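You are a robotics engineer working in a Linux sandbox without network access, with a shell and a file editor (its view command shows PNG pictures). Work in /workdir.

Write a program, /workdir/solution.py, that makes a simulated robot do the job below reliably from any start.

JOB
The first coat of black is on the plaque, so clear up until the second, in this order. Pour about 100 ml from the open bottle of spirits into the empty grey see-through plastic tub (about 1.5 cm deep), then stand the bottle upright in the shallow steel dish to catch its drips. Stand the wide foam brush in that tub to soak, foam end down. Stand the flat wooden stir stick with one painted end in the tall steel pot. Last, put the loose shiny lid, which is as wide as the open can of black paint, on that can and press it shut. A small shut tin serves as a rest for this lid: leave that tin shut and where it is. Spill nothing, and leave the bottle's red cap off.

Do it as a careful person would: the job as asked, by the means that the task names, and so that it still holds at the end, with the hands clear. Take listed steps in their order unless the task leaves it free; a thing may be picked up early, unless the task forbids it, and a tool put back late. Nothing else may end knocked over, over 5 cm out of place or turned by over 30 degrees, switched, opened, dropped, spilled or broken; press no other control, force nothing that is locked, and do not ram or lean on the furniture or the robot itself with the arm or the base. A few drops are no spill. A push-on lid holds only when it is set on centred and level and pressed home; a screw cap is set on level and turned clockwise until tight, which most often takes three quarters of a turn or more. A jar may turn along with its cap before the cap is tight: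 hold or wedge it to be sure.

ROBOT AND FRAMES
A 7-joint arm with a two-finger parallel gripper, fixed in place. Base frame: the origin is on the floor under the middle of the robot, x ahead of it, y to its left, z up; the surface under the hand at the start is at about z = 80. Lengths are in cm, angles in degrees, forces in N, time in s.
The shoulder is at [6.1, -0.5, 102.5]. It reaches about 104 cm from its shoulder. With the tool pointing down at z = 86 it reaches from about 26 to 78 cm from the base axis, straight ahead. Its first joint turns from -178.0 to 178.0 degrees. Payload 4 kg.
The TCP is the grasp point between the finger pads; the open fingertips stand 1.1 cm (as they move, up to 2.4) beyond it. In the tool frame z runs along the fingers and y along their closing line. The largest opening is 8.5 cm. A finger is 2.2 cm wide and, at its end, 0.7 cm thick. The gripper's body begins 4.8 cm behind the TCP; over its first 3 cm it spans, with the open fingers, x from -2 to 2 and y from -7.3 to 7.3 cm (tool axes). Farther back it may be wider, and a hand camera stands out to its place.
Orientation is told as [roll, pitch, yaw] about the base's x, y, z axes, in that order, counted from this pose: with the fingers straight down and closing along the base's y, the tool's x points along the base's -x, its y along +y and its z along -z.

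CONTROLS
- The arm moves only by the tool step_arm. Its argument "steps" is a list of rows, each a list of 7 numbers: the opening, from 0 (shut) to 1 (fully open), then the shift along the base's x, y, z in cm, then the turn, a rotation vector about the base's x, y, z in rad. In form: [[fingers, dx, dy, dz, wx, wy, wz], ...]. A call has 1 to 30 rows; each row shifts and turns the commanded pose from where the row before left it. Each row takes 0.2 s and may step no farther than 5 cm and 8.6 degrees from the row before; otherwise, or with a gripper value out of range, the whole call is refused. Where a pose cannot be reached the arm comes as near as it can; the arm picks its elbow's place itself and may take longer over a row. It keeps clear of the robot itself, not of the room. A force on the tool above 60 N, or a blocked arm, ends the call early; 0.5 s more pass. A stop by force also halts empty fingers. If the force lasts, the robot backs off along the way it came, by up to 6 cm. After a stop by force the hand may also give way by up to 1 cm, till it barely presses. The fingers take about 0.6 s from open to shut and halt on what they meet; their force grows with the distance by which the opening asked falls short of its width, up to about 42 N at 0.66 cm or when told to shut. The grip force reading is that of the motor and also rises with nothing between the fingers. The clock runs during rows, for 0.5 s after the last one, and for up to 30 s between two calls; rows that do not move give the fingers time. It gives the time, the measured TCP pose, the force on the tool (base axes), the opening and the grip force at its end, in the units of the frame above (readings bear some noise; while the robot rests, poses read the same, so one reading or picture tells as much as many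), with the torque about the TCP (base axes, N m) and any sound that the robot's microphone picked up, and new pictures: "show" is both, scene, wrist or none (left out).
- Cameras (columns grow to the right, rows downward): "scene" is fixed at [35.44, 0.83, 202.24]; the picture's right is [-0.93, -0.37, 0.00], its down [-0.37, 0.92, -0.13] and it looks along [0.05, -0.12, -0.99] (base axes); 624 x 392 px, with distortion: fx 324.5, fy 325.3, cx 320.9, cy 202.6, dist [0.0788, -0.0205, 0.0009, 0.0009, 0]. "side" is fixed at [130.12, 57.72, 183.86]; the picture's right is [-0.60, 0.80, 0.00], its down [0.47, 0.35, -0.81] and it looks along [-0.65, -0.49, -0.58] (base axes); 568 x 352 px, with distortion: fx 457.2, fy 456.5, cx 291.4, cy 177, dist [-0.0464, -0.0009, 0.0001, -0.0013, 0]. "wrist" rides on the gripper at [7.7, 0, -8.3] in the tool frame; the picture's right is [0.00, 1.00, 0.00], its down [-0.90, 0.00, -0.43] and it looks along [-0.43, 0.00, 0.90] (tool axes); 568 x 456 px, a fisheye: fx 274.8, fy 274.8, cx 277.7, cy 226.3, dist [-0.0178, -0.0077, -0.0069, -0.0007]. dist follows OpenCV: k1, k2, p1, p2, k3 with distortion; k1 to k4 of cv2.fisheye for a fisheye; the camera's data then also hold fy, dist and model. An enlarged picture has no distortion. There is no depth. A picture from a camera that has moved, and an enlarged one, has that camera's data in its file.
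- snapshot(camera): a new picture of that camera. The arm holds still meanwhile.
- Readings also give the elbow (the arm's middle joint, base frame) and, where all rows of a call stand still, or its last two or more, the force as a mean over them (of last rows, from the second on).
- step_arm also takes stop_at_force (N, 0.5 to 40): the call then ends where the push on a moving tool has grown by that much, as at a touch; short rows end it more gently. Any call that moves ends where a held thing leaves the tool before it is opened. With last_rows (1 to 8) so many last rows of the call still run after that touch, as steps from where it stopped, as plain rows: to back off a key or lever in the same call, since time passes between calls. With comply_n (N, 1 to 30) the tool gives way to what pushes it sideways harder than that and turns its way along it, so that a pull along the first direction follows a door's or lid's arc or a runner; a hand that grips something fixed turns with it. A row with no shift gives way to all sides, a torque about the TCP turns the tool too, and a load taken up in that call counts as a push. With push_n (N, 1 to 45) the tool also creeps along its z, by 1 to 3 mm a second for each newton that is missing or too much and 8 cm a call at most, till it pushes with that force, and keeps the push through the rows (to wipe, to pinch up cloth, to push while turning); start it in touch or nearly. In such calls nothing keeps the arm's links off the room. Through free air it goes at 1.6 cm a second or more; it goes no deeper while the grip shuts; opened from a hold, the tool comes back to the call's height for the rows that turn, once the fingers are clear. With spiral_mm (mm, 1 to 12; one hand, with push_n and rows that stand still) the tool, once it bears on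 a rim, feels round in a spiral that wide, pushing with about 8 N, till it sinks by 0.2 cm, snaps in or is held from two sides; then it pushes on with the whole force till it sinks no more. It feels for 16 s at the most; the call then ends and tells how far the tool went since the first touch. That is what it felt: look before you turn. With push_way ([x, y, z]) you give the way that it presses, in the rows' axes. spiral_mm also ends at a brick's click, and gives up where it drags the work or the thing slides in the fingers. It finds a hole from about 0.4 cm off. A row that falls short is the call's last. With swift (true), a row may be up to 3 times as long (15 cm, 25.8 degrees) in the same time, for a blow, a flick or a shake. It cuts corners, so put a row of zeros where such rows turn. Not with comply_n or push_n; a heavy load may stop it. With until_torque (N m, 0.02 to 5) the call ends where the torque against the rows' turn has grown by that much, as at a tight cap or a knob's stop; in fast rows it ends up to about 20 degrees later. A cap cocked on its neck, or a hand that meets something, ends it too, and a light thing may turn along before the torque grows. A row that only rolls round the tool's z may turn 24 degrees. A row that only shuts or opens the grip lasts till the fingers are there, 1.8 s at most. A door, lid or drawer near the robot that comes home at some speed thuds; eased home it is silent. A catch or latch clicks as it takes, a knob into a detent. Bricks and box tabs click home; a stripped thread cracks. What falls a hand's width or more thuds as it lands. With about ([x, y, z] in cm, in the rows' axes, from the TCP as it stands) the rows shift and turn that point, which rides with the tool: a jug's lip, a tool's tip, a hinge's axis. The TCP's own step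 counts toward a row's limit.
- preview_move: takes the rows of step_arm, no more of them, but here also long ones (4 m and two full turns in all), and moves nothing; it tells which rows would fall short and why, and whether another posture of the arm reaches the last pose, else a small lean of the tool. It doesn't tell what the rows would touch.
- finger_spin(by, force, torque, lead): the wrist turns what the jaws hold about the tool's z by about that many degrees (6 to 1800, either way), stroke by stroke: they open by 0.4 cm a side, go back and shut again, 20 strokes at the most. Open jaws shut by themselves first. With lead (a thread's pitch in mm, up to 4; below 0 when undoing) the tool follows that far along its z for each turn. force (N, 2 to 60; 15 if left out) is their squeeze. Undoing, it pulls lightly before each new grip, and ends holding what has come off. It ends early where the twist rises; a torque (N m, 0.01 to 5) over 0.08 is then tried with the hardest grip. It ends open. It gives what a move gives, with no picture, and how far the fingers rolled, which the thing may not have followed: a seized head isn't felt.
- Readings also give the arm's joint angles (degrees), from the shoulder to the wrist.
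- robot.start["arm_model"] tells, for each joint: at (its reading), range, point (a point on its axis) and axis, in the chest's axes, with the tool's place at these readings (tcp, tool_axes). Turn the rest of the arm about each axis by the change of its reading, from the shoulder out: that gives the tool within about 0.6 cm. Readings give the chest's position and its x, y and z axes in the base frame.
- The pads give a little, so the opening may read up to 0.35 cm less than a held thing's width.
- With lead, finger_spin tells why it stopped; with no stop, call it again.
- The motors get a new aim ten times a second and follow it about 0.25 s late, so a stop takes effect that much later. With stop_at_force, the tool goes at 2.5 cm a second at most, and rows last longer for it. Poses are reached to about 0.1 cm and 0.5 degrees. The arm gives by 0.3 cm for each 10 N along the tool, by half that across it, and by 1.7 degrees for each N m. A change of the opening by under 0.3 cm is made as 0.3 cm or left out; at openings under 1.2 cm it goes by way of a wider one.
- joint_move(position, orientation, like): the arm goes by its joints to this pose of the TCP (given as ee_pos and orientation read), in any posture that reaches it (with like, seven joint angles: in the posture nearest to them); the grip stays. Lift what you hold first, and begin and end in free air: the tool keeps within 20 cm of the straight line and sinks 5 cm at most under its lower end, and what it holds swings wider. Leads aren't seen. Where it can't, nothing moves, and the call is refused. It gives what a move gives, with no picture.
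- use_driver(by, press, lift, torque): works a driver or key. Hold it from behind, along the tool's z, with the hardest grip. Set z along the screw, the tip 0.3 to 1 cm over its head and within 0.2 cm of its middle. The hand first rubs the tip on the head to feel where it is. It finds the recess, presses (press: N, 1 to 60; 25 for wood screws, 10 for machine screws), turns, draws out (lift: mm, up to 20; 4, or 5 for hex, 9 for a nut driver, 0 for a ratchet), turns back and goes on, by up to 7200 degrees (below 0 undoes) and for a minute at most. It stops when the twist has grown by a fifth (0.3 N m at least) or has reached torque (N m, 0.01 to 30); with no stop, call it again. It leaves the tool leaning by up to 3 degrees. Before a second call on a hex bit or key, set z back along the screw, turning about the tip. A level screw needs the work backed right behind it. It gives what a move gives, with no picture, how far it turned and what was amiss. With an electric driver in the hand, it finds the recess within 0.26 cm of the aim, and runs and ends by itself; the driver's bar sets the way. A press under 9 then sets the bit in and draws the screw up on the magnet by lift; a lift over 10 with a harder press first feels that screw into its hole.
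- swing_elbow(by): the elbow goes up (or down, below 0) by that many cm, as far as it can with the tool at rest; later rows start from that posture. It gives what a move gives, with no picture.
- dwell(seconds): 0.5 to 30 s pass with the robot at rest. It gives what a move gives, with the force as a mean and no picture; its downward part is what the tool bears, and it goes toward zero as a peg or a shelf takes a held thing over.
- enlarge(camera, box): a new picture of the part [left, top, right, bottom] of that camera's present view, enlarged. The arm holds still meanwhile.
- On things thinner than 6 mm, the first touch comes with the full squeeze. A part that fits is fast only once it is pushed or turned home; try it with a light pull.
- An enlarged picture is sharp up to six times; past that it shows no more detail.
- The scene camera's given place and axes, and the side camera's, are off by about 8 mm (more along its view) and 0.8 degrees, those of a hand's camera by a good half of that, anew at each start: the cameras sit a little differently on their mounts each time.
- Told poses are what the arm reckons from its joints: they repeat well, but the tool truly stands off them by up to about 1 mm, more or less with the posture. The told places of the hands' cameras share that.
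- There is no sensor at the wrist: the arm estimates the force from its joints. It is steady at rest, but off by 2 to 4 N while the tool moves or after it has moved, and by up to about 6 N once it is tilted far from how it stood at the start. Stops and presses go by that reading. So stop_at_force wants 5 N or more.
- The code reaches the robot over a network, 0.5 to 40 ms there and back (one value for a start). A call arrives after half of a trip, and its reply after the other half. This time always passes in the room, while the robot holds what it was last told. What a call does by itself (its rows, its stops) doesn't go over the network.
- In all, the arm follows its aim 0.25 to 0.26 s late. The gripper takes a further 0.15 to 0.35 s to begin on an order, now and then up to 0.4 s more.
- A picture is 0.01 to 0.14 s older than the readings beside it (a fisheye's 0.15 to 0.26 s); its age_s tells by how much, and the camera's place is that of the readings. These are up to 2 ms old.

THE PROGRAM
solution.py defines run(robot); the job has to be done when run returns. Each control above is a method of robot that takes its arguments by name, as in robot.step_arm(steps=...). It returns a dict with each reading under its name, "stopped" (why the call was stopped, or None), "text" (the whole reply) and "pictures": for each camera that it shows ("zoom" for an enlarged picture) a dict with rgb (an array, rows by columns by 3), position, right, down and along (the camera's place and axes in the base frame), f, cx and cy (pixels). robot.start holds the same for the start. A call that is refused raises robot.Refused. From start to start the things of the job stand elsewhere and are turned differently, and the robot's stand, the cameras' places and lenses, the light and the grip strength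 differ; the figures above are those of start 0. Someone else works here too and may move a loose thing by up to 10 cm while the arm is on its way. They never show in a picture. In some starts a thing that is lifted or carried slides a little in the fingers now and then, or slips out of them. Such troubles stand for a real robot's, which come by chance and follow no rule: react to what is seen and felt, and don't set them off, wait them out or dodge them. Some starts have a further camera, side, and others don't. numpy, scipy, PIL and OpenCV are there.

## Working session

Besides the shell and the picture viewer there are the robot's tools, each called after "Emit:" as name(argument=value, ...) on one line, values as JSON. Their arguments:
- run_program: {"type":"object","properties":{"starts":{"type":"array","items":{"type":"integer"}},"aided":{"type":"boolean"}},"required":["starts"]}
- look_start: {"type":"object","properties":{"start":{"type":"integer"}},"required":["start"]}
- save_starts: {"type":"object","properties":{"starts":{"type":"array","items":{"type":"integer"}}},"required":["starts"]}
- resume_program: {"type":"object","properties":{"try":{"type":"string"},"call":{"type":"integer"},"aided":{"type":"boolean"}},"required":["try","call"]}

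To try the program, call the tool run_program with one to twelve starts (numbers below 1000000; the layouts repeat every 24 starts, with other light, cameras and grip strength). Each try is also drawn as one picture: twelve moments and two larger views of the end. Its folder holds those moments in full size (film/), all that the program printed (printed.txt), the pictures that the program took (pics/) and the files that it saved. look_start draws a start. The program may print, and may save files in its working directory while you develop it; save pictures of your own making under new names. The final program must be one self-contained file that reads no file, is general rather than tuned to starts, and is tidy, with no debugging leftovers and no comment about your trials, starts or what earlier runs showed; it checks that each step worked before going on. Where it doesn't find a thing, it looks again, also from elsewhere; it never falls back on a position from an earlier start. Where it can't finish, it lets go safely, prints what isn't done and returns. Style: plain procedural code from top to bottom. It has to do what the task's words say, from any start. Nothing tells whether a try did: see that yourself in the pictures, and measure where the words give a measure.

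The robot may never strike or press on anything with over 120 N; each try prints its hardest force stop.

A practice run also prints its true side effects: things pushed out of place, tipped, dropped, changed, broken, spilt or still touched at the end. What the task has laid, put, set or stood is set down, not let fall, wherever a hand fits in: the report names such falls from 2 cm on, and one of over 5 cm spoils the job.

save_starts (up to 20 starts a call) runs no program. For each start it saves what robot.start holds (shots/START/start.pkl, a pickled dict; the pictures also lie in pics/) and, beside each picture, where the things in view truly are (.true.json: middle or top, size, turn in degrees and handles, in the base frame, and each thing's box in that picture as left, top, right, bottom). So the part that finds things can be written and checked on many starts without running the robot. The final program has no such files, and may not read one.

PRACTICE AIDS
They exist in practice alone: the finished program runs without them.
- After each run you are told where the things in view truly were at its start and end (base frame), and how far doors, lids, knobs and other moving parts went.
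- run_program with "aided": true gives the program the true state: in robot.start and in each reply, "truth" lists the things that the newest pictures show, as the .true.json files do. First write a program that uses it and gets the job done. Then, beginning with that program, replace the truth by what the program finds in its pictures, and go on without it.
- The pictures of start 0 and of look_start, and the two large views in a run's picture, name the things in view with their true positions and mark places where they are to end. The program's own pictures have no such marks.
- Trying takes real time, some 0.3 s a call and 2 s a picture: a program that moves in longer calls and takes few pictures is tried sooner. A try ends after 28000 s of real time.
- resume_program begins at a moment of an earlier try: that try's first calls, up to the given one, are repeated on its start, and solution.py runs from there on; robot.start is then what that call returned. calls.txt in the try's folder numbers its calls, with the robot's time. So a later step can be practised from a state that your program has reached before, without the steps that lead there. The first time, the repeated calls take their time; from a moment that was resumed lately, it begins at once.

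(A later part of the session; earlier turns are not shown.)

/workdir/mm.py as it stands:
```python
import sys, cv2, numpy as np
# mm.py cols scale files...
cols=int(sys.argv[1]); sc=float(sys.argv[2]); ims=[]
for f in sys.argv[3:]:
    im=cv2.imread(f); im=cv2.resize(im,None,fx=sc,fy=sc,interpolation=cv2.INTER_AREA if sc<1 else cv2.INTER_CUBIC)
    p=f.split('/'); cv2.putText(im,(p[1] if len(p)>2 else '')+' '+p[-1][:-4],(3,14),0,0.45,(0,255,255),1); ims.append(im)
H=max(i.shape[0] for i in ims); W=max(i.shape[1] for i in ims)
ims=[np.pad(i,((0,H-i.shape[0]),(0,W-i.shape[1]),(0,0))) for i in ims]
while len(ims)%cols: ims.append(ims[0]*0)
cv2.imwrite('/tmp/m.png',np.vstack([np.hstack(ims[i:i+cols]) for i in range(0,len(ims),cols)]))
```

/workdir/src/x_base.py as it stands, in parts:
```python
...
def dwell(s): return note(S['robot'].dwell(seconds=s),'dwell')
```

View /tmp/m.png

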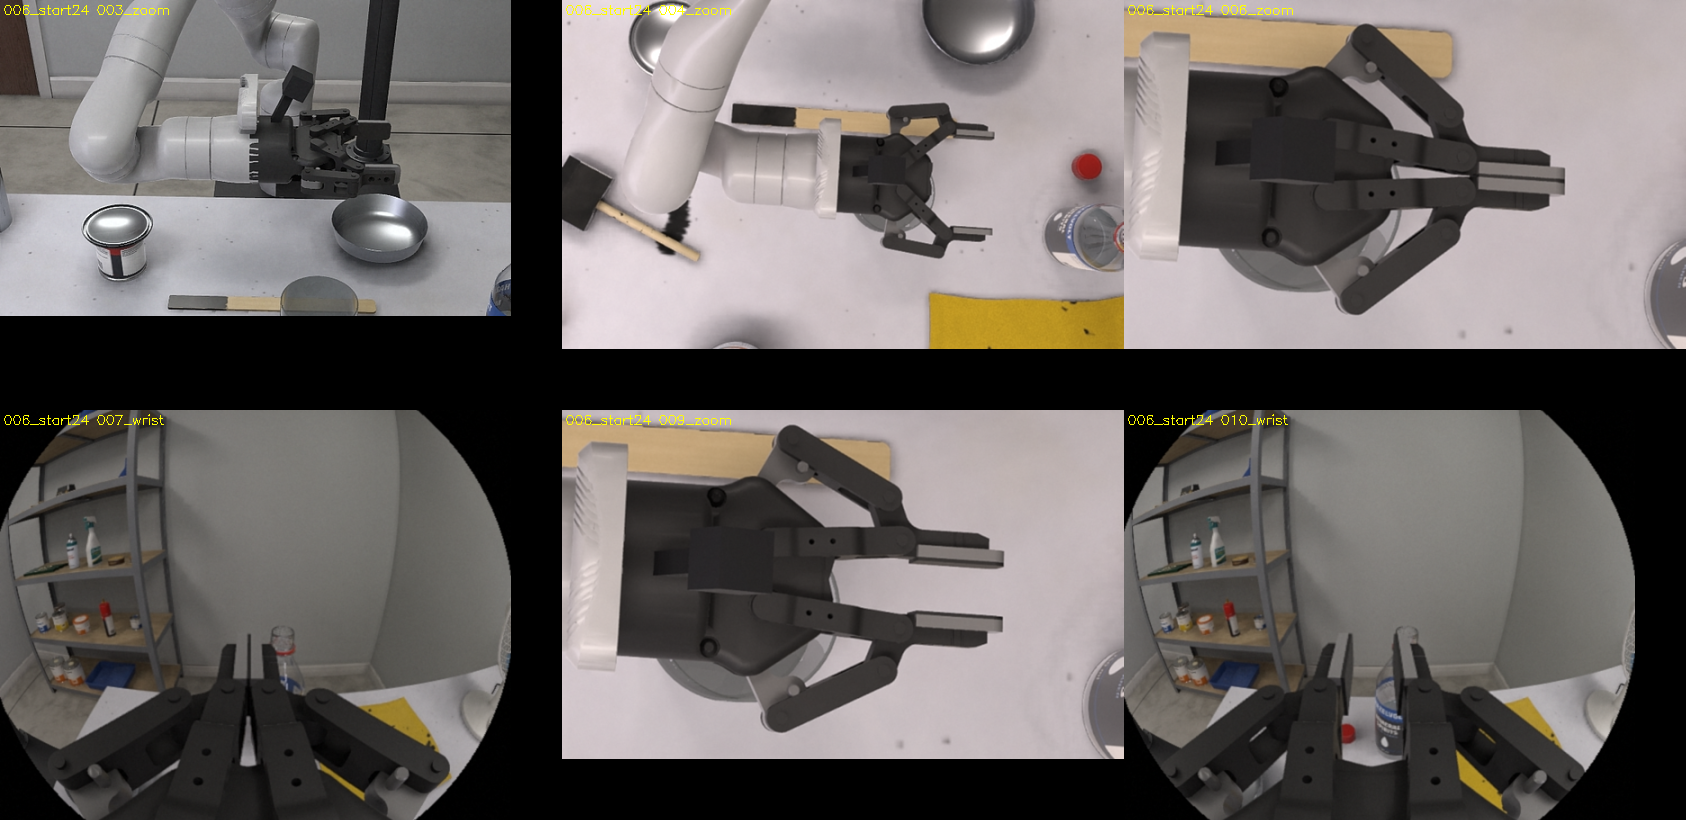

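```bash
cd /workdir; cat > src/a_head.py <<'E'
"""Clear up the painting bench: pour spirits, put away bottle, brush and stick, shut the can.

Lengths are in cm and angles in degrees, in the robot's base frame. A pose is (position, axes).
"""
import warnings

import cv2
import numpy as np
from scipy import ndimage, optimize
from scipy.spatial.transform import Rotation

TABLE = 80.0
UP = np.array([0.0, 0.0, 1.0])
TOOL_DOWN = np.diag([-1.0, 1.0, -1.0])
WRIST_BACK = 31.0

# Radius and height of the room that each round thing takes up.
BULK = {"bottle": (3.9, 24.3), "tub": (5.0, 9.5), "dish": (7.5, 4.1), "pot": (4.0, 10.5),
        "can": (5.6, 10.9), "lid": (5.3, 8.2), "tin": (3.6, 7.5), "cap": (1.8, 2.2)}
# The robot's own column and the pole of its stand: x, y, radius, top.
STAND = [(6.0, 0.0, 6.5, 109.0), (-4.6, 17.0, 4.0, 250.0)]

arm = {}      # the robot, its model, its latest readings and its commanded pose
things = {}   # where each thing was last seen
in_way = {}   # further upright cylinders (x, y, radius, top) to keep clear of


class Trouble(Exception):
    """A step cannot go on as planned."""


# ---------------------------------------------------------------- geometry

def unit(vector):
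    return np.asarray(vector, float) / np.linalg.norm(vector)


def level(heading):
    """The level unit vector with this heading."""
    return np.array([np.cos(np.radians(heading)), np.sin(np.radians(heading)), 0.0])


def heading_of(vector):
    return float(np.degrees(np.arctan2(vector[1], vector[0])))


def wrapped(angle):
    return (angle + 180.0) % 360.0 - 180.0


def point(place, height):
    """The point at this height over the table."""
    return np.array([place[0], place[1], TABLE + height])


def apart(a, b):
    """The level distance between two places."""
    return float(np.hypot(a[0] - b[0], a[1] - b[1]))


def turn(axis, angle):
    return cv2.Rodrigues(unit(axis) * np.radians(angle))[0]


def turn_between(axes, goal):
    """The rotation vector (rad) that takes one set of axes to another."""
    return cv2.Rodrigues(goal @ axes.T)[0].ravel()


def aimed(heading, dip, roll=0.0):
    """Tool axes that point along a heading and dip below level; at roll 0 the camera is on top."""
    ahead, d = level(heading), np.radians(dip)
    z = ahead * np.cos(d) - UP * np.sin(d)
    x = ahead * np.sin(d) + UP * np.cos(d)
    return np.column_stack([x, np.cross(z, x), z]) @ turn(UP, roll)


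def shifted(pose, shift):
    return pose[0] + shift, pose[1]


def backed(pose, distance):
    return shifted(pose, -distance * pose[1][:, 2])


def bearing(place):
    """The heading from the shoulder to a place."""
    return heading_of(np.asarray(place[:2]) - arm["shoulder"][:2])


def line(start, end, cm=4.0, degrees=10.0):
    """Poses along the straight way to the end, without the start."""
    shift, spin = end[0] - start[0], turn_between(start[1], end[1])
    count = int(max(np.linalg.norm(shift) / cm, np.degrees(np.linalg.norm(spin)) / degrees)) + 1
    return [(start[0] + shift * f, cv2.Rodrigues(spin * f)[0] @ start[1])
            for f in np.arange(1, count + 1) / count]


def arc(start, end):
    """Poses on which the wrist goes round the robot's column to the end, without the start."""
    wrists = [backed(pose, WRIST_BACK)[0] - arm["shoulder"] for pose in (start, end)]
    swing = wrapped(heading_of(wrists[1]) - heading_of(wrists[0]))
    unswing = turn(UP, -swing)
    goal = unswing @ wrists[1]
    spin = turn_between(start[1], unswing @ end[1])
    count = int(max(np.linalg.norm(goal - wrists[0]) / 4, abs(swing) / 6,
                    np.degrees(np.linalg.norm(spin)) / 10)) + 1
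    poses = []
    for f in np.arange(1, count + 1) / count:
        about = turn(UP, swing * f)
        axes = about @ cv2.Rodrigues(spin * f)[0] @ start[1]
        tcp = arm["shoulder"] + about @ (wrists[0] + (goal - wrists[0]) * f) + WRIST_BACK * axes[:, 2]
        tcp[2] = start[0][2] + (end[0][2] - start[0][2]) * f
        poses.append((tcp, axes))
    return poses

E
cat > src/b_arm.py <<'E'

# ---------------------------------------------------------------- the arm's model and route planning

# Balls (x, y, z, radius) that cover the hand and its camera, in the tool frame.
HAND = np.array([(0, 4.4, -6.5, 1.9), (0, -4.4, -6.5, 1.9), (0, 0, -8.8, 4.0), (0, 0, -13, 4.2),
                 (7.8, 0, -9.5, 2.4), (4.8, 2.6, -15.5, 2.7), (4.8, -2.6, -15.5, 2.7),
                 (0, 0, -18, 4.6), (0, 0, -22.5, 4.6), (0, 0, -27, 4.6), (0, 0, -31, 5.6)], float)
OPEN_FINGERS = np.array([(0, side * y, z, r) for side in (-1, 1)
                         for y, z, r in ((4.9, 0, 1.3), (5.6, -3.5, 1.7), (5.7, -7.5, 1.7))], float)
SHUT_FINGERS = np.array([(0, 0, 0.6, 1.8), (0, 1.8, -2.8, 1.8), (0, -1.8, -2.8, 1.8)], float)
MOST_BALLS = 13


def chain(joints, model=None):
    """For rows of joint angles: the TCPs, the tool axes, and a point and the axis of each joint."""
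    model = model or arm["model"]
    axes, origin = np.tile(np.eye(3), (len(joints), 1, 1)), np.zeros((len(joints), 3))
    points, hinges = [], []
    for hinge, at, angle in zip(model["axis"], model["point"], np.radians(joints).T):
        points.append(axes @ at + origin)
        hinges.append(axes @ hinge)
        cross = np.cross(np.eye(3), hinge)
        local = (np.eye(3) + np.sin(angle)[:, None, None] * cross
                 + (1 - np.cos(angle))[:, None, None] * (cross @ cross))
        axes = axes @ local
        origin = points[-1] - axes @ at
    return axes @ model["tcp"] + origin, axes @ model["tool"], np.stack(points, 1), np.stack(hinges, 1)


def load_model(start):
    """Restate the given arm model in the base frame, with all joints at zero."""
    given, chest = start["arm_model"], np.array(start["chest position"])
    model = {"axis": [unit(a) for a in given["axis"]], "point": np.array(given["point"]) + chest,
             "tcp": np.array(given["tcp"]) + chest,
             "tool": Rotation.from_matrix(np.array(given["tool_axes"]).T).as_matrix()}
    tcp, tool, points, hinges = (part[0] for part in chain(-np.array([given["at"]]), model))
    arm["model"] = {"axis": hinges, "point": points, "tcp": tcp, "tool": tool}
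    arm["range"] = np.array(given["range"], float)
    arm["shoulder"] = np.array([points[0, 0], points[0, 1], points[1, 2]])


def settle(joints, tcps, tools, rounds):
    """Move the joints to the poses by the least turns, as the arm does; also gives the miss in cm."""
    for _ in range(rounds):
        tcp, tool, points, hinges = chain(joints)
        twist = 0.5 * np.cross(tool, tools, axis=1).sum(2)
        miss = np.concatenate([(tcps - tcp) / 30, twist], 1)
        rates = np.concatenate([np.cross(hinges, tcp[:, None] - points) / 30, hinges], 2)
        weights = np.linalg.solve(rates.transpose(0, 2, 1) @ rates + 1e-3 * np.eye(6), miss[..., None])
        joints = joints + np.degrees(np.clip((rates @ weights)[..., 0], -0.5, 0.5))
    return joints, 30 * np.linalg.norm(miss, axis=1)


def postures(pose):
    """The two elbow-up postures for a pose, one for each bend of the wrist."""
    points = arm["model"]["point"]
    upper, fore = points[3, 2] - points[1, 2], points[5, 2] - points[3, 2]
    wrist = backed(pose, WRIST_BACK)[0] - arm["shoulder"]
    reach = np.clip(np.linalg.norm(wrist), upper - fore + 1, upper + fore - 1)
    elbow = np.arccos((reach ** 2 - upper ** 2 - fore ** 2) / (2 * upper * fore))
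    lean = (np.arctan2(np.hypot(*wrist[:2]), wrist[2])
            - np.arctan2(fore * np.sin(elbow), upper + fore * np.cos(elbow)))
    first = [heading_of(wrist), np.degrees(lean), 0.0, np.degrees(elbow)]
    rest = (turn(UP, first[0]) @ turn([0, 1, 0], first[1] + first[3])).T @ pose[1] @ arm["model"]["tool"].T
    a, b, c = euler(rest, "ZYZ")
    return [np.array(first + [-a, b, -c]), np.array(first + [wrapped(180 - a), -b, wrapped(180 - c)])]


def euler(matrix, order):
    with warnings.catch_warnings():
        warnings.simplefilter("ignore")
        return Rotation.from_matrix(matrix).as_euler(order, degrees=True)


def obstacles():
    """The names and the cylinders (x, y, radius, top) of all that stands about."""
    found = [("stand", part) for part in STAND]
    found += [(name, (*things[name][:2], radius, TABLE + height))
              for name, (radius, height) in BULK.items() if name in things]
    found += [(name, part) for name, parts in in_way.items() for part in parts]
    return [name for name, _ in found], np.array([part for _, part in found], float)


def leg(poses, balls, touching=()):
    """A part of a route: its poses, the balls of the fingers and their load, and what may be touched."""
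    padding = np.tile([0.0, 0.0, 0.0, -99.0], (MOST_BALLS - len(balls), 1))
    return {"poses": poses, "balls": np.vstack([HAND, balls, padding]), "touching": touching}


def clearances(joints, balls, counted, cylinders):
    """For rows of joint angles: the room left to the obstacles that count, and to the table."""
    tcp, tool, points, _ = chain(joints)
    links = [points[:, 3] + f * (points[:, 5] - points[:, 3]) for f in (0.0, 0.2, 0.4, 0.6, 0.8)]
    links.append(0.7 * points[:, 3] + 0.3 * points[:, 1])
    centres = np.concatenate([tcp[:, None] + balls[..., :3] @ tool.transpose(0, 2, 1), np.stack(links, 1)], 1)
    radii = np.concatenate([balls[..., 3], np.tile([7.5, 6.5, 5.5, 5.5, 5.5, 6.5], (len(joints), 1))], 1)
    aside = np.hypot(centres[..., :1] - cylinders[:, 0], centres[..., 1:2] - cylinders[:, 1]) - cylinders[:, 2]
    above = centres[..., 2:] - cylinders[:, 3]
    room = (np.hypot(np.maximum(aside, 0), np.maximum(above, 0)) - radii[..., None]).min(1)
    height = centres[..., 2] - radii - TABLE
    height[:, len(HAND):len(HAND) + MOST_BALLS] = 99.0
    return np.where(counted, room, 99.0).min(1), height.min(1)


def rehearse(starts, routes):
    """Follow each route from its posture in the model. Gives the last postures and a cost for each."""
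    names, cylinders = obstacles()
    steps = []
    for route in routes:
        steps.append([])
        for part in route:
            counted = [name not in part["touching"] for name in names]
            steps[-1] += [(*pose, part["balls"], counted) for pose in part["poses"]]
    joints = np.array(starts, float)
    room, height, slack = (np.full(len(routes), 99.0) for _ in range(3))
    jump, miss, travel = (np.zeros(len(routes)) for _ in range(3))
    for index in range(max(map(len, steps))):
        on = np.array([k for k, route in enumerate(steps) if index < len(route)])
        tcps, tools, balls, counted = (np.array(part) for part in zip(*(steps[k][index] for k in on)))
        moved, missed = settle(joints[on], tcps, tools, 4)
        change = np.abs(moved - joints[on]).max(1)
        free = np.minimum(moved - arm["range"][:, 0], arm["range"][:, 1] - moved) * [1, 1, 1, 1.5, 0.7, 1, 0.7]
        near, low = clearances(moved, balls, counted, cylinders)
        joints[on] = moved
        room[on], height[on] = np.minimum(room[on], near), np.minimum(height[on], low)
        slack[on] = np.minimum(slack[on], np.minimum(free.min(1), moved[:, 3] - 12))
        jump[on], miss[on] = np.maximum(jump[on], change), np.maximum(miss[on], missed)
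        travel[on] += change
    cost = (8 * np.exp(-room / 1.5) + 2 * np.exp(-height / 1.5) + 8 * np.exp(-slack.clip(0) / 6)
            + (jump / 25) ** 2 + travel / 400)
    cost[(room < 0.3) | (height < 0.3) | (slack < 2) | (miss > 0.3) | (jump > 50)] = np.inf
    return joints, cost


def plan(stages, what, anew=False, beam=8):
    """Choose the option of the first stage from which all stages go best.

    A stage takes the pose where it begins and gives options, each with its "legs" and perhaps a
    "cost". With anew, the arm is free to take the first pose in any posture.
    """
    states = [{"cost": 0.0, "joints": arm["joints"], "pose": arm["aim"], "first": None}]
    for number, stage in enumerate(stages):
        trials = [(state, option, state["joints"]) for state in states for option in stage(state["pose"])]
        if anew and number == 0:
            trials = [(state, option, joints) for state, option, _ in trials
                      for joints in postures(option["legs"][0]["poses"][0])]
        ends, costs = rehearse([trial[2] for trial in trials], [trial[1]["legs"] for trial in trials])
        states = [{"cost": state["cost"] + option.get("cost", 0.0) + cost, "joints": end,
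                   "pose": option["legs"][-1]["poses"][-1],
                   "first": state["first"] or dict(option, posture=joints)}
                  for (state, option, joints), end, cost in zip(trials, ends, costs) if np.isfinite(cost)]
        states = sorted(states, key=lambda state: state["cost"])[:beam]
        if not states:
            raise Trouble(f"no clear way to {what}")
    return dict(states[0]["first"], total=states[0]["cost"])


# ---------------------------------------------------------------- moving

def noted(reply):
    """Keep the readings of a reply."""
    arm["reply"] = reply
    arm["joints"] = np.array(reply["joint angles"], float)
    arm["pose"] = (np.array(reply["ee_pos"], float),
                   Rotation.from_euler("xyz", reply["orientation"], degrees=True).as_matrix() @ TOOL_DOWN)
    return reply


def off_aim():
    """Whether the tool stands clearly off its commanded pose."""
    return (np.linalg.norm(arm["pose"][0] - arm["aim"][0]) > 0.8
            or np.linalg.norm(turn_between(arm["pose"][1], arm["aim"][1])) > np.radians(3))


def move(poses, cm=3.5, degrees=7.0, **options):
    """Go through the poses. Gives True if a touch that was asked for ended the move."""
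    marks = [arm["aim"]]
    for pose in poses:
        marks += line(marks[-1], pose, cm, degrees)
    for first in range(0, len(marks) - 1, 30):
        part = marks[first:first + 31]
        rows = [[arm["opening"], *(b[0] - a[0]).tolist(), *turn_between(a[1], b[1]).tolist()]
                for a, b in zip(part, part[1:])]
        reply = noted(arm["robot"].step_arm(steps=rows, **options))
        arm["aim"] = part[-1]
        if reply["stopped"] or off_aim():
            arm["aim"] = arm["pose"]
            if reply["stopped"] and "stop_at_force" in options:
                return True
            raise Trouble(f"a move ended early ({reply['stopped'] or 'out of reach'})")
    return False


def follow(legs, **options):
    return move([pose for part in legs for pose in part["poses"]], **options)


def set_fingers(gap, rows=4):
    """Ask for this gap (cm) and give the gap that the fingers reach."""
    arm["opening"] = float(np.clip(gap / 8.5, 0.0, 1.0))
    return noted(arm["robot"].step_arm(steps=[[arm["opening"]] + [0.0] * 6] * rows))["finger_gap"]


def change_posture(pose, posture):
    """Go by the joints to a pose in free air."""
    reply = noted(arm["robot"].joint_move(position=pose[0].tolist(), like=posture.tolist(),
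                                          orientation=euler(pose[1] @ TOOL_DOWN, "xyz").tolist()))
    arm["aim"] = pose
    if reply["stopped"] or off_aim():
        arm["aim"] = arm["pose"]
        raise Trouble(f"a change of posture ended early ({reply['stopped']})")


def weight(seconds):
    """The mean downward force on the resting tool."""
    return -noted(arm["robot"].dwell(seconds=seconds))["mean force"][2]

E
cat > src/x_dev.py <<'E'

import pickle, sys, time, json, os
LOG=[]; TR={}
NAMES={'spirits bottle':'bottle','rinsing tub':'tub','steel parts dish':'dish','dish':'dish','brush pot':'pot','black enamel can':'can','black enamel can lid':'lid','small enamel tin':'tin','lid':'cap','wide foam brush':'brush','stir stick':'stick','turntable tray':'turntable'}
STD={'time_s','ee_pos','orientation','contact_force','ft_torque','finger_gap','gripper_force','joint angles','elbow','chest position','chest axes','truth','pictures','text','stopped','mean force',"joints allow a turn about the tool's z of"}
def eat(r):
    for t in r.get('truth') or []:
        TR[t['name']]=t
def truth_things(tr=None):
    for n,t in (tr or TR).items():
        k=NAMES.get(n)
        if k is None: continue
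        c=np.array(t.get('centre') or t['top'],float)
        if k in('brush','stick'): things[k]={'middle':c[:2],'heading':t['yaw']}
        elif k=='turntable': in_way['clutter']=[(c[0],c[1],13,87)]
        else: things[k]=c[:2]
    if 'lid' in things and 'tin' not in things: things['tin']=things['lid']
class Spy:
    def __init__(s,robot): s.r=robot; s.start=robot.start; s.Refused=robot.Refused; s.n=0; eat(robot.start)
    def __getattr__(s,name):
        def f(**kw):
            r=getattr(s.r,name)(**kw); s.n+=1; eat(r)
            LOG.append((s.n,name,kw,{k:v for k,v in r.items() if k!='pictures'}))
            if 'ee_pos' in r:
                ex={k[:90]:str(v)[:120] for k,v in r.items() if k not in STD}
                CALLS.write(f"{s.n} {name} t={r['time_s']} p={r['ee_pos']} o={r['orientation']} F={r.get('mean force',r['contact_force'])} gap={r['finger_gap']} g={r['gripper_force']} q={[round(x) for x in r['joint angles']]} {r['stopped'] or ''} {ex or ''}\n")
            return r
        return f
def dev_start(robot):
    global CALLS
    sys.stdout=open('out.txt','w',buffering=1); CALLS=open('spy.txt','w',buffering=1)
    np.set_printoptions(suppress=True,precision=2,linewidth=160)
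    if 'arm_model' not in robot.start: robot.start['arm_model']=pickle.load(open('/workdir/shots/0/start.pkl','rb'))['arm_model']
    return Spy(robot)
def dev_setup(robot):
    robot=dev_start(robot); arm['robot']=robot; load_model(robot.start); noted(robot.start); arm['aim']=arm['pose']; arm['opening']=1.0 if robot.start['gripper_force']<5 and robot.start['finger_gap']>.5 else 0.0
    return robot
def dump(): pickle.dump(LOG,open('log.pkl','wb'))
def brief(tag=''):
    r=arm['reply']; print(tag,r['time_s'],r['ee_pos'],'F',r.get('mean force',r['contact_force']),'T',r['ft_torque'],'gap',r['finger_gap'],r['gripper_force'],r['stopped'] or '',{k:v for k,v in r.items() if k not in STD} or '')
def dproject(c,P):
    d=np.asarray(P,float)-c['position']; x,y,z=d@c['right'],d@c['down'],d@c['along']
    x,y=x/z,y/z; r2=x*x+y*y; k=c.get('dist')
    if c.get('model')=='fisheye':
        r=np.sqrt(r2)+1e-9; t=np.arctan(r); s=t*(1+k[0]*t**2+k[1]*t**4+k[2]*t**6+k[3]*t**8)/r; x,y=x*s,y*s
    elif k is not None:
        s=1+k[0]*r2+k[1]*r2**2+k[4]*r2**3; x,y=x*s+2*k[2]*x*y+k[3]*(r2+2*x*x),y*s+k[2]*(r2+2*y*y)+2*k[3]*x*y
    return np.stack([c['cx']+c['f']*x,c['cy']+c.get('fy',c['f'])*y],-1)
def snap(c='wrist'): return arm['robot'].snapshot(camera=c)['pictures'][c]
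FIX={}
def dzoom(name,P,half):
    if name=='wrist': c=snap()
    else:
        if name not in FIX: FIX[name]=snap(name)
        c=FIX[name]
    u,v=dproject(c,P); h=half*c['f']/np.linalg.norm(np.array(P)-c['position']); H,W=c['rgb'].shape[:2]
    try: return arm['robot'].enlarge(camera=name,box=[int(max(0,u-h)),int(max(0,v-h*.7)),int(min(W,u+h)),int(min(H,v+h*.7))])['pictures']['zoom']
    except arm['robot'].Refused as e: print('zoom refused',e)
def offline(n):
    import glob
    s=pickle.load(open(f'/workdir/shots/{n}/start.pkl','rb')); tr={}
    for m in (n,n+24,n-24):
        for f in glob.glob(f'/workdir/shots/{m}/pics/*true.json'):
            for t in json.load(open(f))['things']: tr.setdefault(t['name'],t)
    things.clear(); in_way.clear(); load_model(s); noted(s); arm['aim']=arm['pose']; truth_things(tr)
    if 'lid' not in things: things['lid']=things['tin']=np.array([26.9,-26.9])
    return s,tr
E
cat > src/d_bottle.py <<'E'

# ---------------------------------------------------------------- the bottle

BOTTLE_GRIP = 9.5       # how high on the bottle the fingers hold it
BOTTLE_DIP = 12.0
CARRY = 12.5            # how high the bottle's foot is carried
# By tilt: the height of the bottle's mouth over the table, and how far it stays short of the tub's middle.
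POUR_TILTS = [0, 30, 50, 65, 78, 90, 110]
POUR_HEIGHTS = [36.8, 32.0, 25.5, 20.0, 15.5, 13.6, 12.6]
POUR_SHORT = [12.0, 6.0, 3.0, 1.5, 1.0, 1.0, 1.0]


def bottle_balls(grip):
    """The open fingers with the bottle between them."""
    axis = aimed(0, BOTTLE_DIP).T @ UP
    return np.vstack([OPEN_FINGERS, [(*(axis * (height - grip)), radius) for height, radius in
                                     ((2.5, 4.4), (6.5, 4.2), (10.5, 4.2), (14.5, 4.0), (19, 2.8), (23, 1.9))]])


def bottle_grips(_):
    options = []
    for offset in range(-120, 121, 15):
        hold = point(things["bottle"], BOTTLE_GRIP), aimed(bearing(things["bottle"]) + offset, BOTTLE_DIP)
        ready = shifted(backed(hold, 11), 2 * UP)
        above = point(ready[0], 35), ready[1]
        lifted = shifted(hold, CARRY * UP)
        options.append({"hold": hold, "legs": [leg([above] + line(above, ready), OPEN_FINGERS),
                                               leg(line(ready, hold) + line(hold, lifted), OPEN_FINGERS, ["bottle"])]})
    return options


def pour_pose(heading, side, tilt, grip):
    """The pose that tilts the bottle to one side of the heading, with its mouth over the tub."""
    tilted = turn(level(heading), -side * tilt)
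    mouth = (point(things["tub"], np.interp(tilt, POUR_TILTS, POUR_HEIGHTS))
             - level(heading + 90 * side) * np.interp(tilt, POUR_TILTS, POUR_SHORT))
    return mouth - tilted @ UP * (BULK["bottle"][1] - grip), tilted @ aimed(heading, BOTTLE_DIP)


def pours(start, grip=BOTTLE_GRIP):
    options, balls = [], bottle_balls(grip)
    for heading in bearing(things["tub"]) + np.arange(-120, 121, 15):
        for side in (-1, 1):
            tilting = [pour_pose(heading, side, tilt, grip) for tilt in range(0, 101, 10)]
            options.append({"heading": heading, "side": side,
                            "legs": [leg(arc(start, tilting[0]), balls, ["bottle"]),
                                     leg(tilting[1:] + tilting[-2::-1], balls, ["bottle", "tub"])]})
    return options


def bottle_stands(start, grip=BOTTLE_GRIP):
    options = []
    for offset in range(-150, 151, 15):
        stood = point(things["dish"], 0.4 + grip), aimed(bearing(things["dish"]) + offset, BOTTLE_DIP)
        above, clear = point(stood[0], CARRY + grip), backed(stood, 8)
        options.append({"stood": stood, "legs": [
            leg(arc(start, (above, stood[1])), bottle_balls(grip), ["bottle"]),
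            leg(line((above, stood[1]), stood) + line(stood, clear)
                + line(clear, (point(clear[0], 33), clear[1])), OPEN_FINGERS, ["bottle", "dish"])]})
    return options

E
cat src/a_head.py src/b_arm.py src/d_bottle.py src/x_dev.py > dev.py; python3 - <<'E'
from dev import *
np.set_printoptions(suppress=True,precision=0,linewidth=160)
for n in [0]+list(range(2,24)):
    offline(n); t=time.time()
    try:
        o=plan([bottle_grips,pours,bottle_stands],'x',anew=True)
        print(n,round(time.time()-t,1),round(o['total'],1),round(wrapped(heading_of(o['hold'][1][:,2])-bearing(things['bottle']))),o['posture'])
    except Trouble as e: print(n,e)
E
```

```text
0 no clear way to x
2 1.2 3.7 -15 [ 60.  19.   0. 112. -52. -40.  37.]
3 0.9 3.3 -60 [  25.   41.    0.   74. -105.  -93.   64.]
4 0.9 2.3 -45 [ 27.  36.   0.  83. -95. -75.  63.]
5 0.8 3.2 -60 [  15.   38.    0.   79. -106.  -95.   61.]
6 0.8 4.9 -60 [  18.   35.    0.   85. -107.  -96.   58.]
7 1.0 3.3 -60 [  29.   37.    0.   80. -106.  -95.   60.]
8 0.9 2.7 -60 [  28.   41.    0.   73. -105.  -93.   64.]
9 1.0 4.3 -45 [ 15.  26.   0. 101. -98. -80.  54.]
10 1.0 2.6 -30 [ 70.  19.   0. 113. -81. -62.  49.]
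11 1.1 3.7 -45 [ 29.  25.   0. 103. -99. -81.  53.]
12 1.4 3.9 -45 [  36.   22.    0.  108. -100.  -84.   51.]
13 1.4 2.6 30 [-45.  18.   0. 114.  82. -63. -49.]
14 1.4 2.2 -45 [ 18.  33.   0.  88. -96. -76.  60.]
15 1.4 2.1 -45 [ 25.  41.   0.  74. -96. -73.  68.]
16 1.3 3.0 -45 [ 32.  31.   0.  93. -96. -77.  58.]
17 0.9 2.8 -60 [  22.   42.    0.   71. -104.  -93.   66.]
18 no clear way to x
19 1.0 2.6 -45 [ 22.  25.   0. 103. -98. -81.  53.]
20 1.1 3.0 -45 [ 63.  25.   0. 103. -98. -81.  53.]
21 1.0 3.2 -60 [  68.   47.    0.   61. -103.  -92.   71.]
22 0.9 2.2 -30 [ 25.  22.   0. 108. -81. -60.  51.]
23 1.0 2.4 -30 [ 20.  18.   0. 114. -82. -63.  49.]
```

```bash
cd /workdir; cat > why.py <<'E'
import dev, numpy as np, re
src=open('dev.py').read()
body=src[src.index('def rehearse'):src.index('def plan(')].replace("    return joints, cost","    WHY.append((room,height,slack,jump,miss,cost))\n    return joints, cost")
dev.WHY=[]; exec(body,dev.__dict__)
def show(k=-1,n=12):
    a=np.array(dev.WHY[k]).T
    print('feasible',np.isfinite(a[:,5]).sum(),'of',len(a),'fails room/height/slack/jump/miss',(a[:,0]<.3).sum(),(a[:,1]<.3).sum(),(a[:,2]<2).sum(),(a[:,3]>50).sum(),(a[:,4]>.3).sum())
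    return a
E
python3 - <<'E'
from why import *
from dev import *
np.set_printoptions(suppress=True,precision=1,linewidth=160)
for n in (0,18):
    offline(n); dev.WHY.clear()
    try: o=plan([bottle_grips,pours,bottle_stands],'x',anew=True)
    except Trouble as e: print(e)
    for k in range(len(dev.WHY)): a=show(k)
    print(a[:21])
E
```

```text
no clear way to x
feasible 10 of 34 fails room/height/slack/jump/miss 11 7 20 1 12
feasible 54 of 272 fails room/height/slack/jump/miss 60 3 201 5 16
feasible 0 of 168 fails room/height/slack/jump/miss 82 22 157 8 24
[[  1.1   7.7 -31.   10.2   0.    inf]
 [  1.2   7.7 -23.6   8.6   0.    inf]
 [  1.8   7.7 -16.3   8.4   0.    inf]
 [  2.5   7.7  -9.4   8.5   0.    inf]
 [  2.3   7.7  -3.2   5.2   0.    inf]
 [ -0.4   7.7   2.    5.6   0.    inf]
 [ -2.4   7.7   6.4   6.6   0.    inf]
 [ -5.5   7.7  -4.6   8.1   0.    inf]
 [ -7.5   7.7 -26.   14.    0.    inf]
 [ -6.5 -10.5 -55.7  38.1   5.9   inf]
 [ -7.5  19.1 -74.5  75.4  39.3   inf]
 [ -4.4  -9.2 -69.3  36.1   6.6   inf]
 [ -4.4   7.7 -48.6  19.4   0.    inf]
 [ -4.4   7.7 -48.2   9.8   0.    inf]
 [ -1.5   7.7 -45.9   8.8   0.    inf]
 [  1.1   7.7 -42.9   9.4   0.    inf]
 [  1.1   7.7 -39.5  10.4   0.    inf]
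 [  1.1   7.7 -35.8  10.6   0.    inf]
 [  0.5   7.7 -33.4  11.5   0.    inf]
 [  0.6   7.7 -37.4  12.2   0.    inf]
 [  1.1   7.7 -40.5  12.7   0.    inf]]
no clear way to x
feasible 12 of 34 fails room/height/slack/jump/miss 4 3 20 2 8
feasible 27 of 272 fails room/height/slack/jump/miss 170 7 209 2 16
feasible 0 of 168 fails room/height/slack/jump/miss 97 24 156 7 24
[[  1.1   7.7 -24.8  10.4   0.    inf]
 [  1.2   7.7 -19.1  10.6   0.    inf]
 [  2.1   7.7 -13.3   9.6   0.    inf]
 [  2.4   7.7  -7.9   9.6   0.    inf]
 [ -0.2   7.7  -3.1   9.6   0.    inf]
 [ -2.8   7.7   0.9   6.5   0.    inf]
 [ -5.3   7.7   4.    6.7   0.    inf]
 [ -7.5   7.7  -7.3  10.    0.    inf]
 [ -7.5   7.7 -26.1  15.3   0.    inf]
 [ -7.5  -1.3 -50.5  41.    1.9   inf]
 [ -7.5 -12.3 -97.   72.2  12.7   inf]
 [ -4.6  -3.3 -51.9  24.7   2.8   inf]
 [ -4.2   7.7 -42.   13.5   0.    inf]
 [ -4.4   7.7 -41.8   9.1   0.    inf]
 [ -4.4   7.7 -40.5   9.7   0.    inf]
 [ -4.4   7.7 -38.4   9.6   0.    inf]
 [ -2.4   7.7 -35.7  10.2   0.    inf]
 [  1.1   7.7 -32.5  10.4   0.    inf]
 [  1.1   7.7 -29.8  11.1   0.    inf]
 [  1.1   7.7 -32.4  11.6   0.    inf]
 [  1.1   7.7 -33.9  11.    0.    inf]]
```

```bash
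cd /workdir; cat >> why.py <<'E'
def trace(q,legs,every=1):
    names,cyl=dev.obstacles(); q=np.array([q],float); k=0
    for part in legs:
        for p,R in part['poses']:
            q,m=dev.settle(q,p[None],R[None],4)
            rs=[(dev.clearances(q,part['balls'][None],np.ones((1,1),bool),cyl[i:i+1])[0][0],n) for i,n in enumerate(names) if n not in part['touching']]
            if k%every==0: print(p,q[0].round(),round(m[0],1),round(min(rs)[0],1),min(rs)[1])
            k+=1
    return q[0]
E
python3 - <<'E'
from why import *
from dev import *
np.set_printoptions(suppress=True,precision=0,linewidth=160)
offline(18)
o=plan([bottle_grips,pours],'x',anew=True)
q=trace(o['posture'],o['legs'],4); arm['joints']=q; arm['aim']=o['legs'][-1]['poses'][-1]
o=plan([pours],'x'); print(o['heading'],o['side'])
q=trace(q,o['legs'],4)
for k in (3,4):
  print(k); trace(q,bottle_stands(o['legs'][-1]['poses'][-1])[k]['legs'],3)
E
```

```text
[ 47.  25. 115.] [ -8.  21.   0. 110. 101. -85. -50.] 0.0 12.0 bottle
[ 47.  25. 101.] [ -8.  38.  -0. 118.  98. -80. -25.] 0.0 6.6 bottle
[47. 32. 91.] [ -0.  52.  -4. 117.  86. -74. -11.] 0.0 3.7 tub
[48. 36. 99.] [  3.  41.  -7. 116.  85. -70. -23.] 0.0 11.1 tub
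-27.907453728175348 -1
[ 51.  37. 102.] [  5.  37.  -7. 116.  77. -65. -26.] 0.0 13.9 stand
[ 63.  36. 102.] [ 16.  37.  -5. 116.  34. -53. -12.] 0.0 13.9 stand
[ 69.  28. 102.] [ 33.  36.   5. 117. -13. -51.   3.] 0.0 13.9 stand
[ 66.  18. 102.] [ 48.  36.  13. 118. -60. -56.  19.] 0.0 10.7 tub
[ 61.  13. 100.] [ 52.  39.  13. 121. -73. -64.  -3.] 0.0 12.1 stand
[62. 15. 94.] [ 48.  51.   8. 123. -61. -76. -59.] 0.0 8.9 dish
[62. 16. 96.] [  44.   56.    3.  122.  -59.  -89. -100.] 0.0 6.0 dish
[62. 15. 94.] [ 48.  51.   8. 123. -61. -76. -59.] 0.0 8.9 dish
[ 61.  13. 100.] [ 53.  39.  14. 121. -73. -63.  -4.] 0.0 11.9 stand
3
[ 58.  12. 102.] [ 59.  37.  16. 117. -90. -66.  27.] 0.0 3.5 tub
[ 46.  12. 102.] [  68.   38.   13.  114. -116.  -82.   30.] 0.0 5.5 tub
[ 32.  13. 102.] [  78.   39.   10.  110. -139.  -98.   25.] 0.0 4.7 stand
[27. 13. 96.] [  81.   47.    9.  109. -150.  -95.   18.] 0.0 4.8 stand
[26. 16. 90.] [  82.   56.    8.  104. -152.  -93.   16.] 0.0 5.8 stand
[24. 21. 95.] [  84.   53.    7.   95. -153. -105.   20.] 0.0 4.5 stand
[ 24.  21. 106.] [  84.   41.    8.   93. -150. -116.   27.] 0.0 2.8 stand
4
[ 57.  13. 102.] [ 60.  36.  15. 118. -90. -67.  27.] 0.0 4.1 tub
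[ 43.  14. 102.] [  73.   36.   10.  118. -116.  -83.   27.] 0.0 5.6 stand
[ 27.  13. 102.] [  87.   36.    5.  117. -142.  -97.   19.] 0.0 1.6 stand
[27. 13. 93.] [  87.   49.    5.  118. -143.  -86.   11.] 0.0 3.0 stand
[24. 18. 91.] [  90.   53.    3.  110. -147.  -91.   11.] 0.0 2.6 stand
[22. 20. 99.] [  91.   45.    2.  106. -148. -102.   17.] 0.0 0.8 stand
[ 22.  20. 109.] [  91.   33.    2.  102. -144. -116.   27.] 0.0 0.3 stand
```

```bash
cd /workdir; python3 - <<'E'
s=open('src/d_bottle.py').read()
old=s[s.index("            leg(line((above, stood[1]), stood) + line(stood, clear)"):s.index("    return options\n\n",s.index("def bottle_stands"))]
s=s.replace(old,"""            leg(line((above, stood[1]), stood) + line(stood, clear), OPEN_FINGERS, ["bottle", "dish"])]})
""")
open('src/d_bottle.py','w').write(s)
s=open('src/b_arm.py').read()
s+='''
def ways_up(start, touching=()):
    """Options to bring the empty hand up to where it is over everything."""
    options = []
    along = start[1][:, 2]
    tip = unit(np.cross(along, -UP)) if abs(along[2]) < 0.98 else start[1][:, 1]
    for back in (0, 5):
        for steeper in (0, 20, 40) if along[2] > -0.7 else (0,):
            first = shifted(backed(start, back), 6 * UP)
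            top = point(first[0], max(FREE_AIR, first[0][2] - TABLE)), turn(tip, steeper) @ start[1]
            options.append({"cost": back / 20 + steeper / 100,
                            "legs": [leg(line(start, first), OPEN_FINGERS, touching),
                                     leg(line(first, top), OPEN_FINGERS)]})
    return options

'''
open('src/b_arm.py','w').write(s)
s=open('src/a_head.py').read()
s=s.replace("WRIST_BACK = 31.0\n","WRIST_BACK = 31.0   # from the TCP to the wrist's middle\nFREE_AIR = 33.0     # over the table\n")
open('src/a_head.py','w').write(s)
E
cat src/a_head.py src/b_arm.py src/d_bottle.py src/x_dev.py > dev.py; python3 - <<'E'
from dev import *
np.set_printoptions(suppress=True,precision=0,linewidth=160)
for n in [0,18,9,12]:
    offline(n); t=time.time()
    try:
        o=plan([bottle_grips,pours,bottle_stands,ways_up],'x',anew=True)
        print(n,round(time.time()-t,1),round(o['total'],1),round(wrapped(heading_of(o['hold'][1][:,2])-bearing(things['bottle']))),o['posture'])
    except Trouble as e: print(n,e)
E
cat > src/e4.py <<'E'
def run(robot):
    robot=dev_setup(robot); snap('scene'); snap('side'); truth_things()
    things.setdefault('lid',np.array([38,-25.]))
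    o=plan([bottle_grips,pours,bottle_stands,ways_up],'x',anew=True)
    change_posture(o['legs'][0]['poses'][0],o['posture'])
    follow(o['legs'][:1]); snap(); dzoom('wrist',point(things['bottle'],12),14)
    move([o['hold']],cm=1.5); print(weight(2)); snap()
    print(set_fingers(0,5)); brief('grip'); snap()
    move([shifted(o['hold'],CARRY*UP)],cm=1.5); print(weight(2)); snap(); print(TR['spirits bottle'])
    o=plan([pours,bottle_stands,ways_up],'x')
    follow(o['legs'][:1],cm=2.5,degrees=5); snap()
    P=lambda a: pour_pose(o['heading'],o['side'],a,BOTTLE_GRIP)
    move([P(a) for a in range(10,71,10)],cm=1.5,degrees=3)
    t=point(things['tub'],0); w0=None; lost=0
    for a in np.arange(72,100,2):
        move([P(a)],degrees=1); brief(a)
        ws=[weight(s) for s in (.5,.5,.5,.5,1,1,2)]
        print(a,np.array(ws),arm['reply']['time_s'],{k:v for k,v in arm['reply'].items() if k not in STD}); snap()
        print('  ',TR['spirits bottle']['tilt'],TR['spirits bottle']['centre'])
        dzoom('side',t+[0,0,7],13); dzoom('scene',t+[0,0,3],10)
        lost+=ws[0]-ws[-1]
        if lost>0.7: break
    move([P(a) for a in range(70,-1,-10)],cm=1.5,degrees=3); snap()
    dzoom('side',t+[0,0,4],8); dzoom('scene',t+[0,0,3],8)
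    o=plan([bottle_stands,ways_up],'x')
    follow(o['legs'][:1],cm=2.5,degrees=5); snap()
    move([shifted(o['stood'],1.5*UP)],cm=2); 
    move([shifted(o['stood'],-1*UP)],cm=.3,stop_at_force=6); brief('down')
    set_fingers(8.5); move([backed(arm['aim'],8)],cm=2); follow(plan([ways_up],'x')['legs'])
    for d in (45,):
        p=(t+[0,0,22]-level(bearing(t))*14,aimed(bearing(t),d))
        o=plan([lambda s:[{'legs':[leg([p],OPEN_FINGERS)]}]],'x',anew=True); change_posture(p,o['posture']); dzoom('wrist',t+[0,0,4],9)
    dump()
E
cat dev.py src/e4.py > solution.py
```

```text
0 1.4 6.1 -60 [  70.   37.    0.   81. -106.  -95.   60.]
18 1.4 9.7 45 [ -8.  21.   0. 110. 101. -85. -50.]
9 1.2 3.5 -45 [ 15.  26.   0. 101. -98. -80.  54.]
12 1.3 4.0 -45 [  36.   22.    0.  108. -100.  -84.   51.]
```

Emit:
run_program(starts=[24], aided=true)

```text
start 24: the program ran to its end; ended at 190 s after 156 calls; force stops 0; side effects: none; picture: runs/007_start24/film.png
truly, at the start (base frame, cm): spirits bottle middle [59.1, 28.1, 92.1], turned -37.0 degrees; rinsing tub middle [55.2, 4.0, 84.7], turned 128.0 degrees; dish top [30.5, 14.7, 80.4], turned -19.0 degrees; wide foam brush middle [61.3, -28.2, 80.8], turned -114.0 degrees; stir stick middle [46.0, -2.0, 80.2], turned -90.0 degrees; brush pot middle [27.5, -49.2, 85.2], turned -129.0 degrees; black enamel can middle [80.4, -13.8, 85.4], turned -111.0 degrees; black enamel can lid middle [38.0, -25.0, 87.9], turned -90.0 degrees; small enamel tin middle [38.0, -25.0, 83.5], turned -90.0 degrees; wide foam brush head middle [57.9, -35.8, 81.1]
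truly, at the end (base frame, cm): spirits bottle middle [30.6, 14.7, 92.5], turned -66.0 degrees; rinsing tub middle [55.2, 4.0, 84.7], turned 128.0 degrees; dish top [30.5, 14.7, 80.4], turned -19.0 degrees; wide foam brush middle [61.3, -28.2, 80.8], turned -114.0 degrees; stir stick middle [46.0, -2.0, 80.2], turned -90.0 degrees; brush pot middle [27.5, -49.2, 85.2], turned -129.0 degrees; black enamel can middle [80.4, -13.8, 85.4], turned -111.0 degrees; steel parts dish middle [30.5, 14.7, 82.0], turned -19.0 degrees; black enamel can lid middle [38.0, -25.0, 87.9], turned -90.0 degrees; small enamel tin middle [38.0, -25.0, 83.5], turned -90.0 degrees; lid middle [50.0, 30.0, 81.1], turned -90.0 degrees
```

```bash
cd /workdir; d=$(ls -d runs/* | tail -1); cat $d/out.txt | cut -c1-200; ls $d/pics/*.png | xargs -n1 basename | sed 's/.png//' | tr '\n' ' '
```

```text
2.06
7.12
grip 24.1 [59.05, 28.18, 89.45] F [-0.34, 1.81, -2.37] T [-0.19, -0.33, -0.06] gap 7.12 20.6  
6.49
{'name': 'spirits bottle', 'centre': [59.2, 28.1, 104.6], 'size': [7.6, 7.6, 24.3], 'yaw': -37.0, 'tilt': 0, 'foot_top_z': [92.4, 116.8]}
72 38.9 [65.13, 15.64, 92.96] F [1.0, 0.5, -5.4] T [-0.32, -0.47, 0.12] gap 7.12 20.2  
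72 [5.86 5.86 5.89 5.88 5.87 5.88 5.86] 48.7 {}
   72 [63.6, 13.7, 93.7]
74 50.0 [65.1, 15.69, 92.75] F [1.2, 1.1, -5.4] T [-0.14, -0.48, -0.11] gap 7.12 20.6  
74 [5.22 5.23 5.23 5.23 5.24 5.24 5.24] 59.8 {}
   74 [63.6, 13.7, 93.5]
76 60.8 [65.21, 15.76, 92.48] F [1.3, 1.3, -5.8] T [-0.19, -0.47, 0.04] gap 7.12 20.3  
76 [5.63 5.63 5.64 5.66 5.66 5.67 5.69] 70.5 {}
   76 [63.6, 13.8, 93.1]
78 71.8 [65.19, 15.75, 92.29] F [0.4, 0.9, -5.6] T [-0.12, -0.46, 0.18] gap 7.12 20.2  
78 [5.46 5.47 5.47 5.47 5.47 5.49 5.51] 81.5 {}
   78 [63.6, 13.8, 92.8]
80 82.8 [65.29, 15.93, 92.48] F [0.8, 0.0, -5.2] T [-0.15, -0.47, 0.12] gap 7.12 20.6  
80 [5.26 5.26 5.28 5.3  5.3  5.33 5.36] 92.5 {}
   80 [63.7, 13.9, 92.9]
82 93.6 [65.29, 15.91, 92.7] F [-0.3, 0.9, -6.6] T [-0.3, -0.55, 0.0] gap 7.12 20.2  
82 [6.63 6.67 6.67 6.67 6.65 6.66 6.66] 103.3 {}
   82 [63.7, 13.9, 93.1]
84 104.6 [65.34, 15.99, 92.93] F [0.7, 0.5, -6.5] T [-0.16, -0.59, -0.04] gap 7.12 19.9  
84 [6.46 6.46 6.46 6.46 6.44 6.44 6.44] 114.3 {}
   84 [63.8, 13.9, 93.2]
86 115.4 [65.35, 16.08, 93.12] F [0.9, 0.1, -6.5] T [-0.13, -0.6, 0.09] gap 7.12 20.2  
86 [6.43 6.43 6.43 6.42 6.41 6.37 6.34] 125.1 {}
   86 [63.7, 14.0, 93.3]
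88 126.4 [65.34, 16.08, 93.36] F [0.8, -0.3, -6.2] T [-0.12, -0.6, 0.07] gap 7.12 20.8  
88 [6.16 6.12 6.07 6.05 6.01 5.99 5.95] 136.1 {}
   88 [63.7, 14.0, 93.4]
90 137.3 [65.38, 16.08, 93.54] F [0.8, 0.9, -5.9] T [-0.11, -0.55, 0.01] gap 7.12 20.5  
90 [5.78 5.72 5.67 5.61 5.54 5.49 5.42] 147.1 {}
   90 [63.8, 14.0, 93.6]
92 148.1 [65.4, 16.09, 94.05] F [0.9, 1.0, -6.0] T [-0.1, -0.56, -0.22] gap 7.12 21.2  
92 [6.   5.9  5.84 5.79 5.75 5.73 5.69] 157.8 {}
   92 [63.8, 14.0, 93.9]
down 174.4 [30.53, 14.83, 89.96] F [0.7, 2.2, -1.1] T [-0.02, -0.23, 0.04] gap 7.12 20.4 stopped in row 8: the force on the tool changed by as much as was asked; the commanded pose now lies on the row
000_scene 000_side 000_wrist 001_scene 002_side 006_wrist 007_wrist 008_zoom 012_wrist 014_wrist 018_wrist 021_wrist 034_wrist 035_side 036_zoom 037_scene 038_zoom 049_wrist 050_zoom 051_zoom 062_wrist 063_zoom 064_zoom 075_wrist 076_zoom 077_zoom 088_wrist 089_zoom 090_zoom 101_wrist 102_zoom 103_zoom 113_wrist 114_zoom 115_zoom 126_wrist 127_zoom 128_zoom 138_wrist 139_zoom 140_zoom 151_wrist 152_zoom 153_zoom 163_wrist 164_zoom 165_zoom 169_wrist 170_zoom 171_zoom 173_wrist 182_wrist 183_zoom 
```

```bash
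cd /workdir; d=runs/007_start24/pics; python3 mm.py 4 0.75 $d/{018,126,151,169}_wrist.png $d/{127,152,170}_zoom.png $d/183_zoom.png $d/{128,153,171}_zoom.png $d/008_zoom.png
```

```text
(no output)
```

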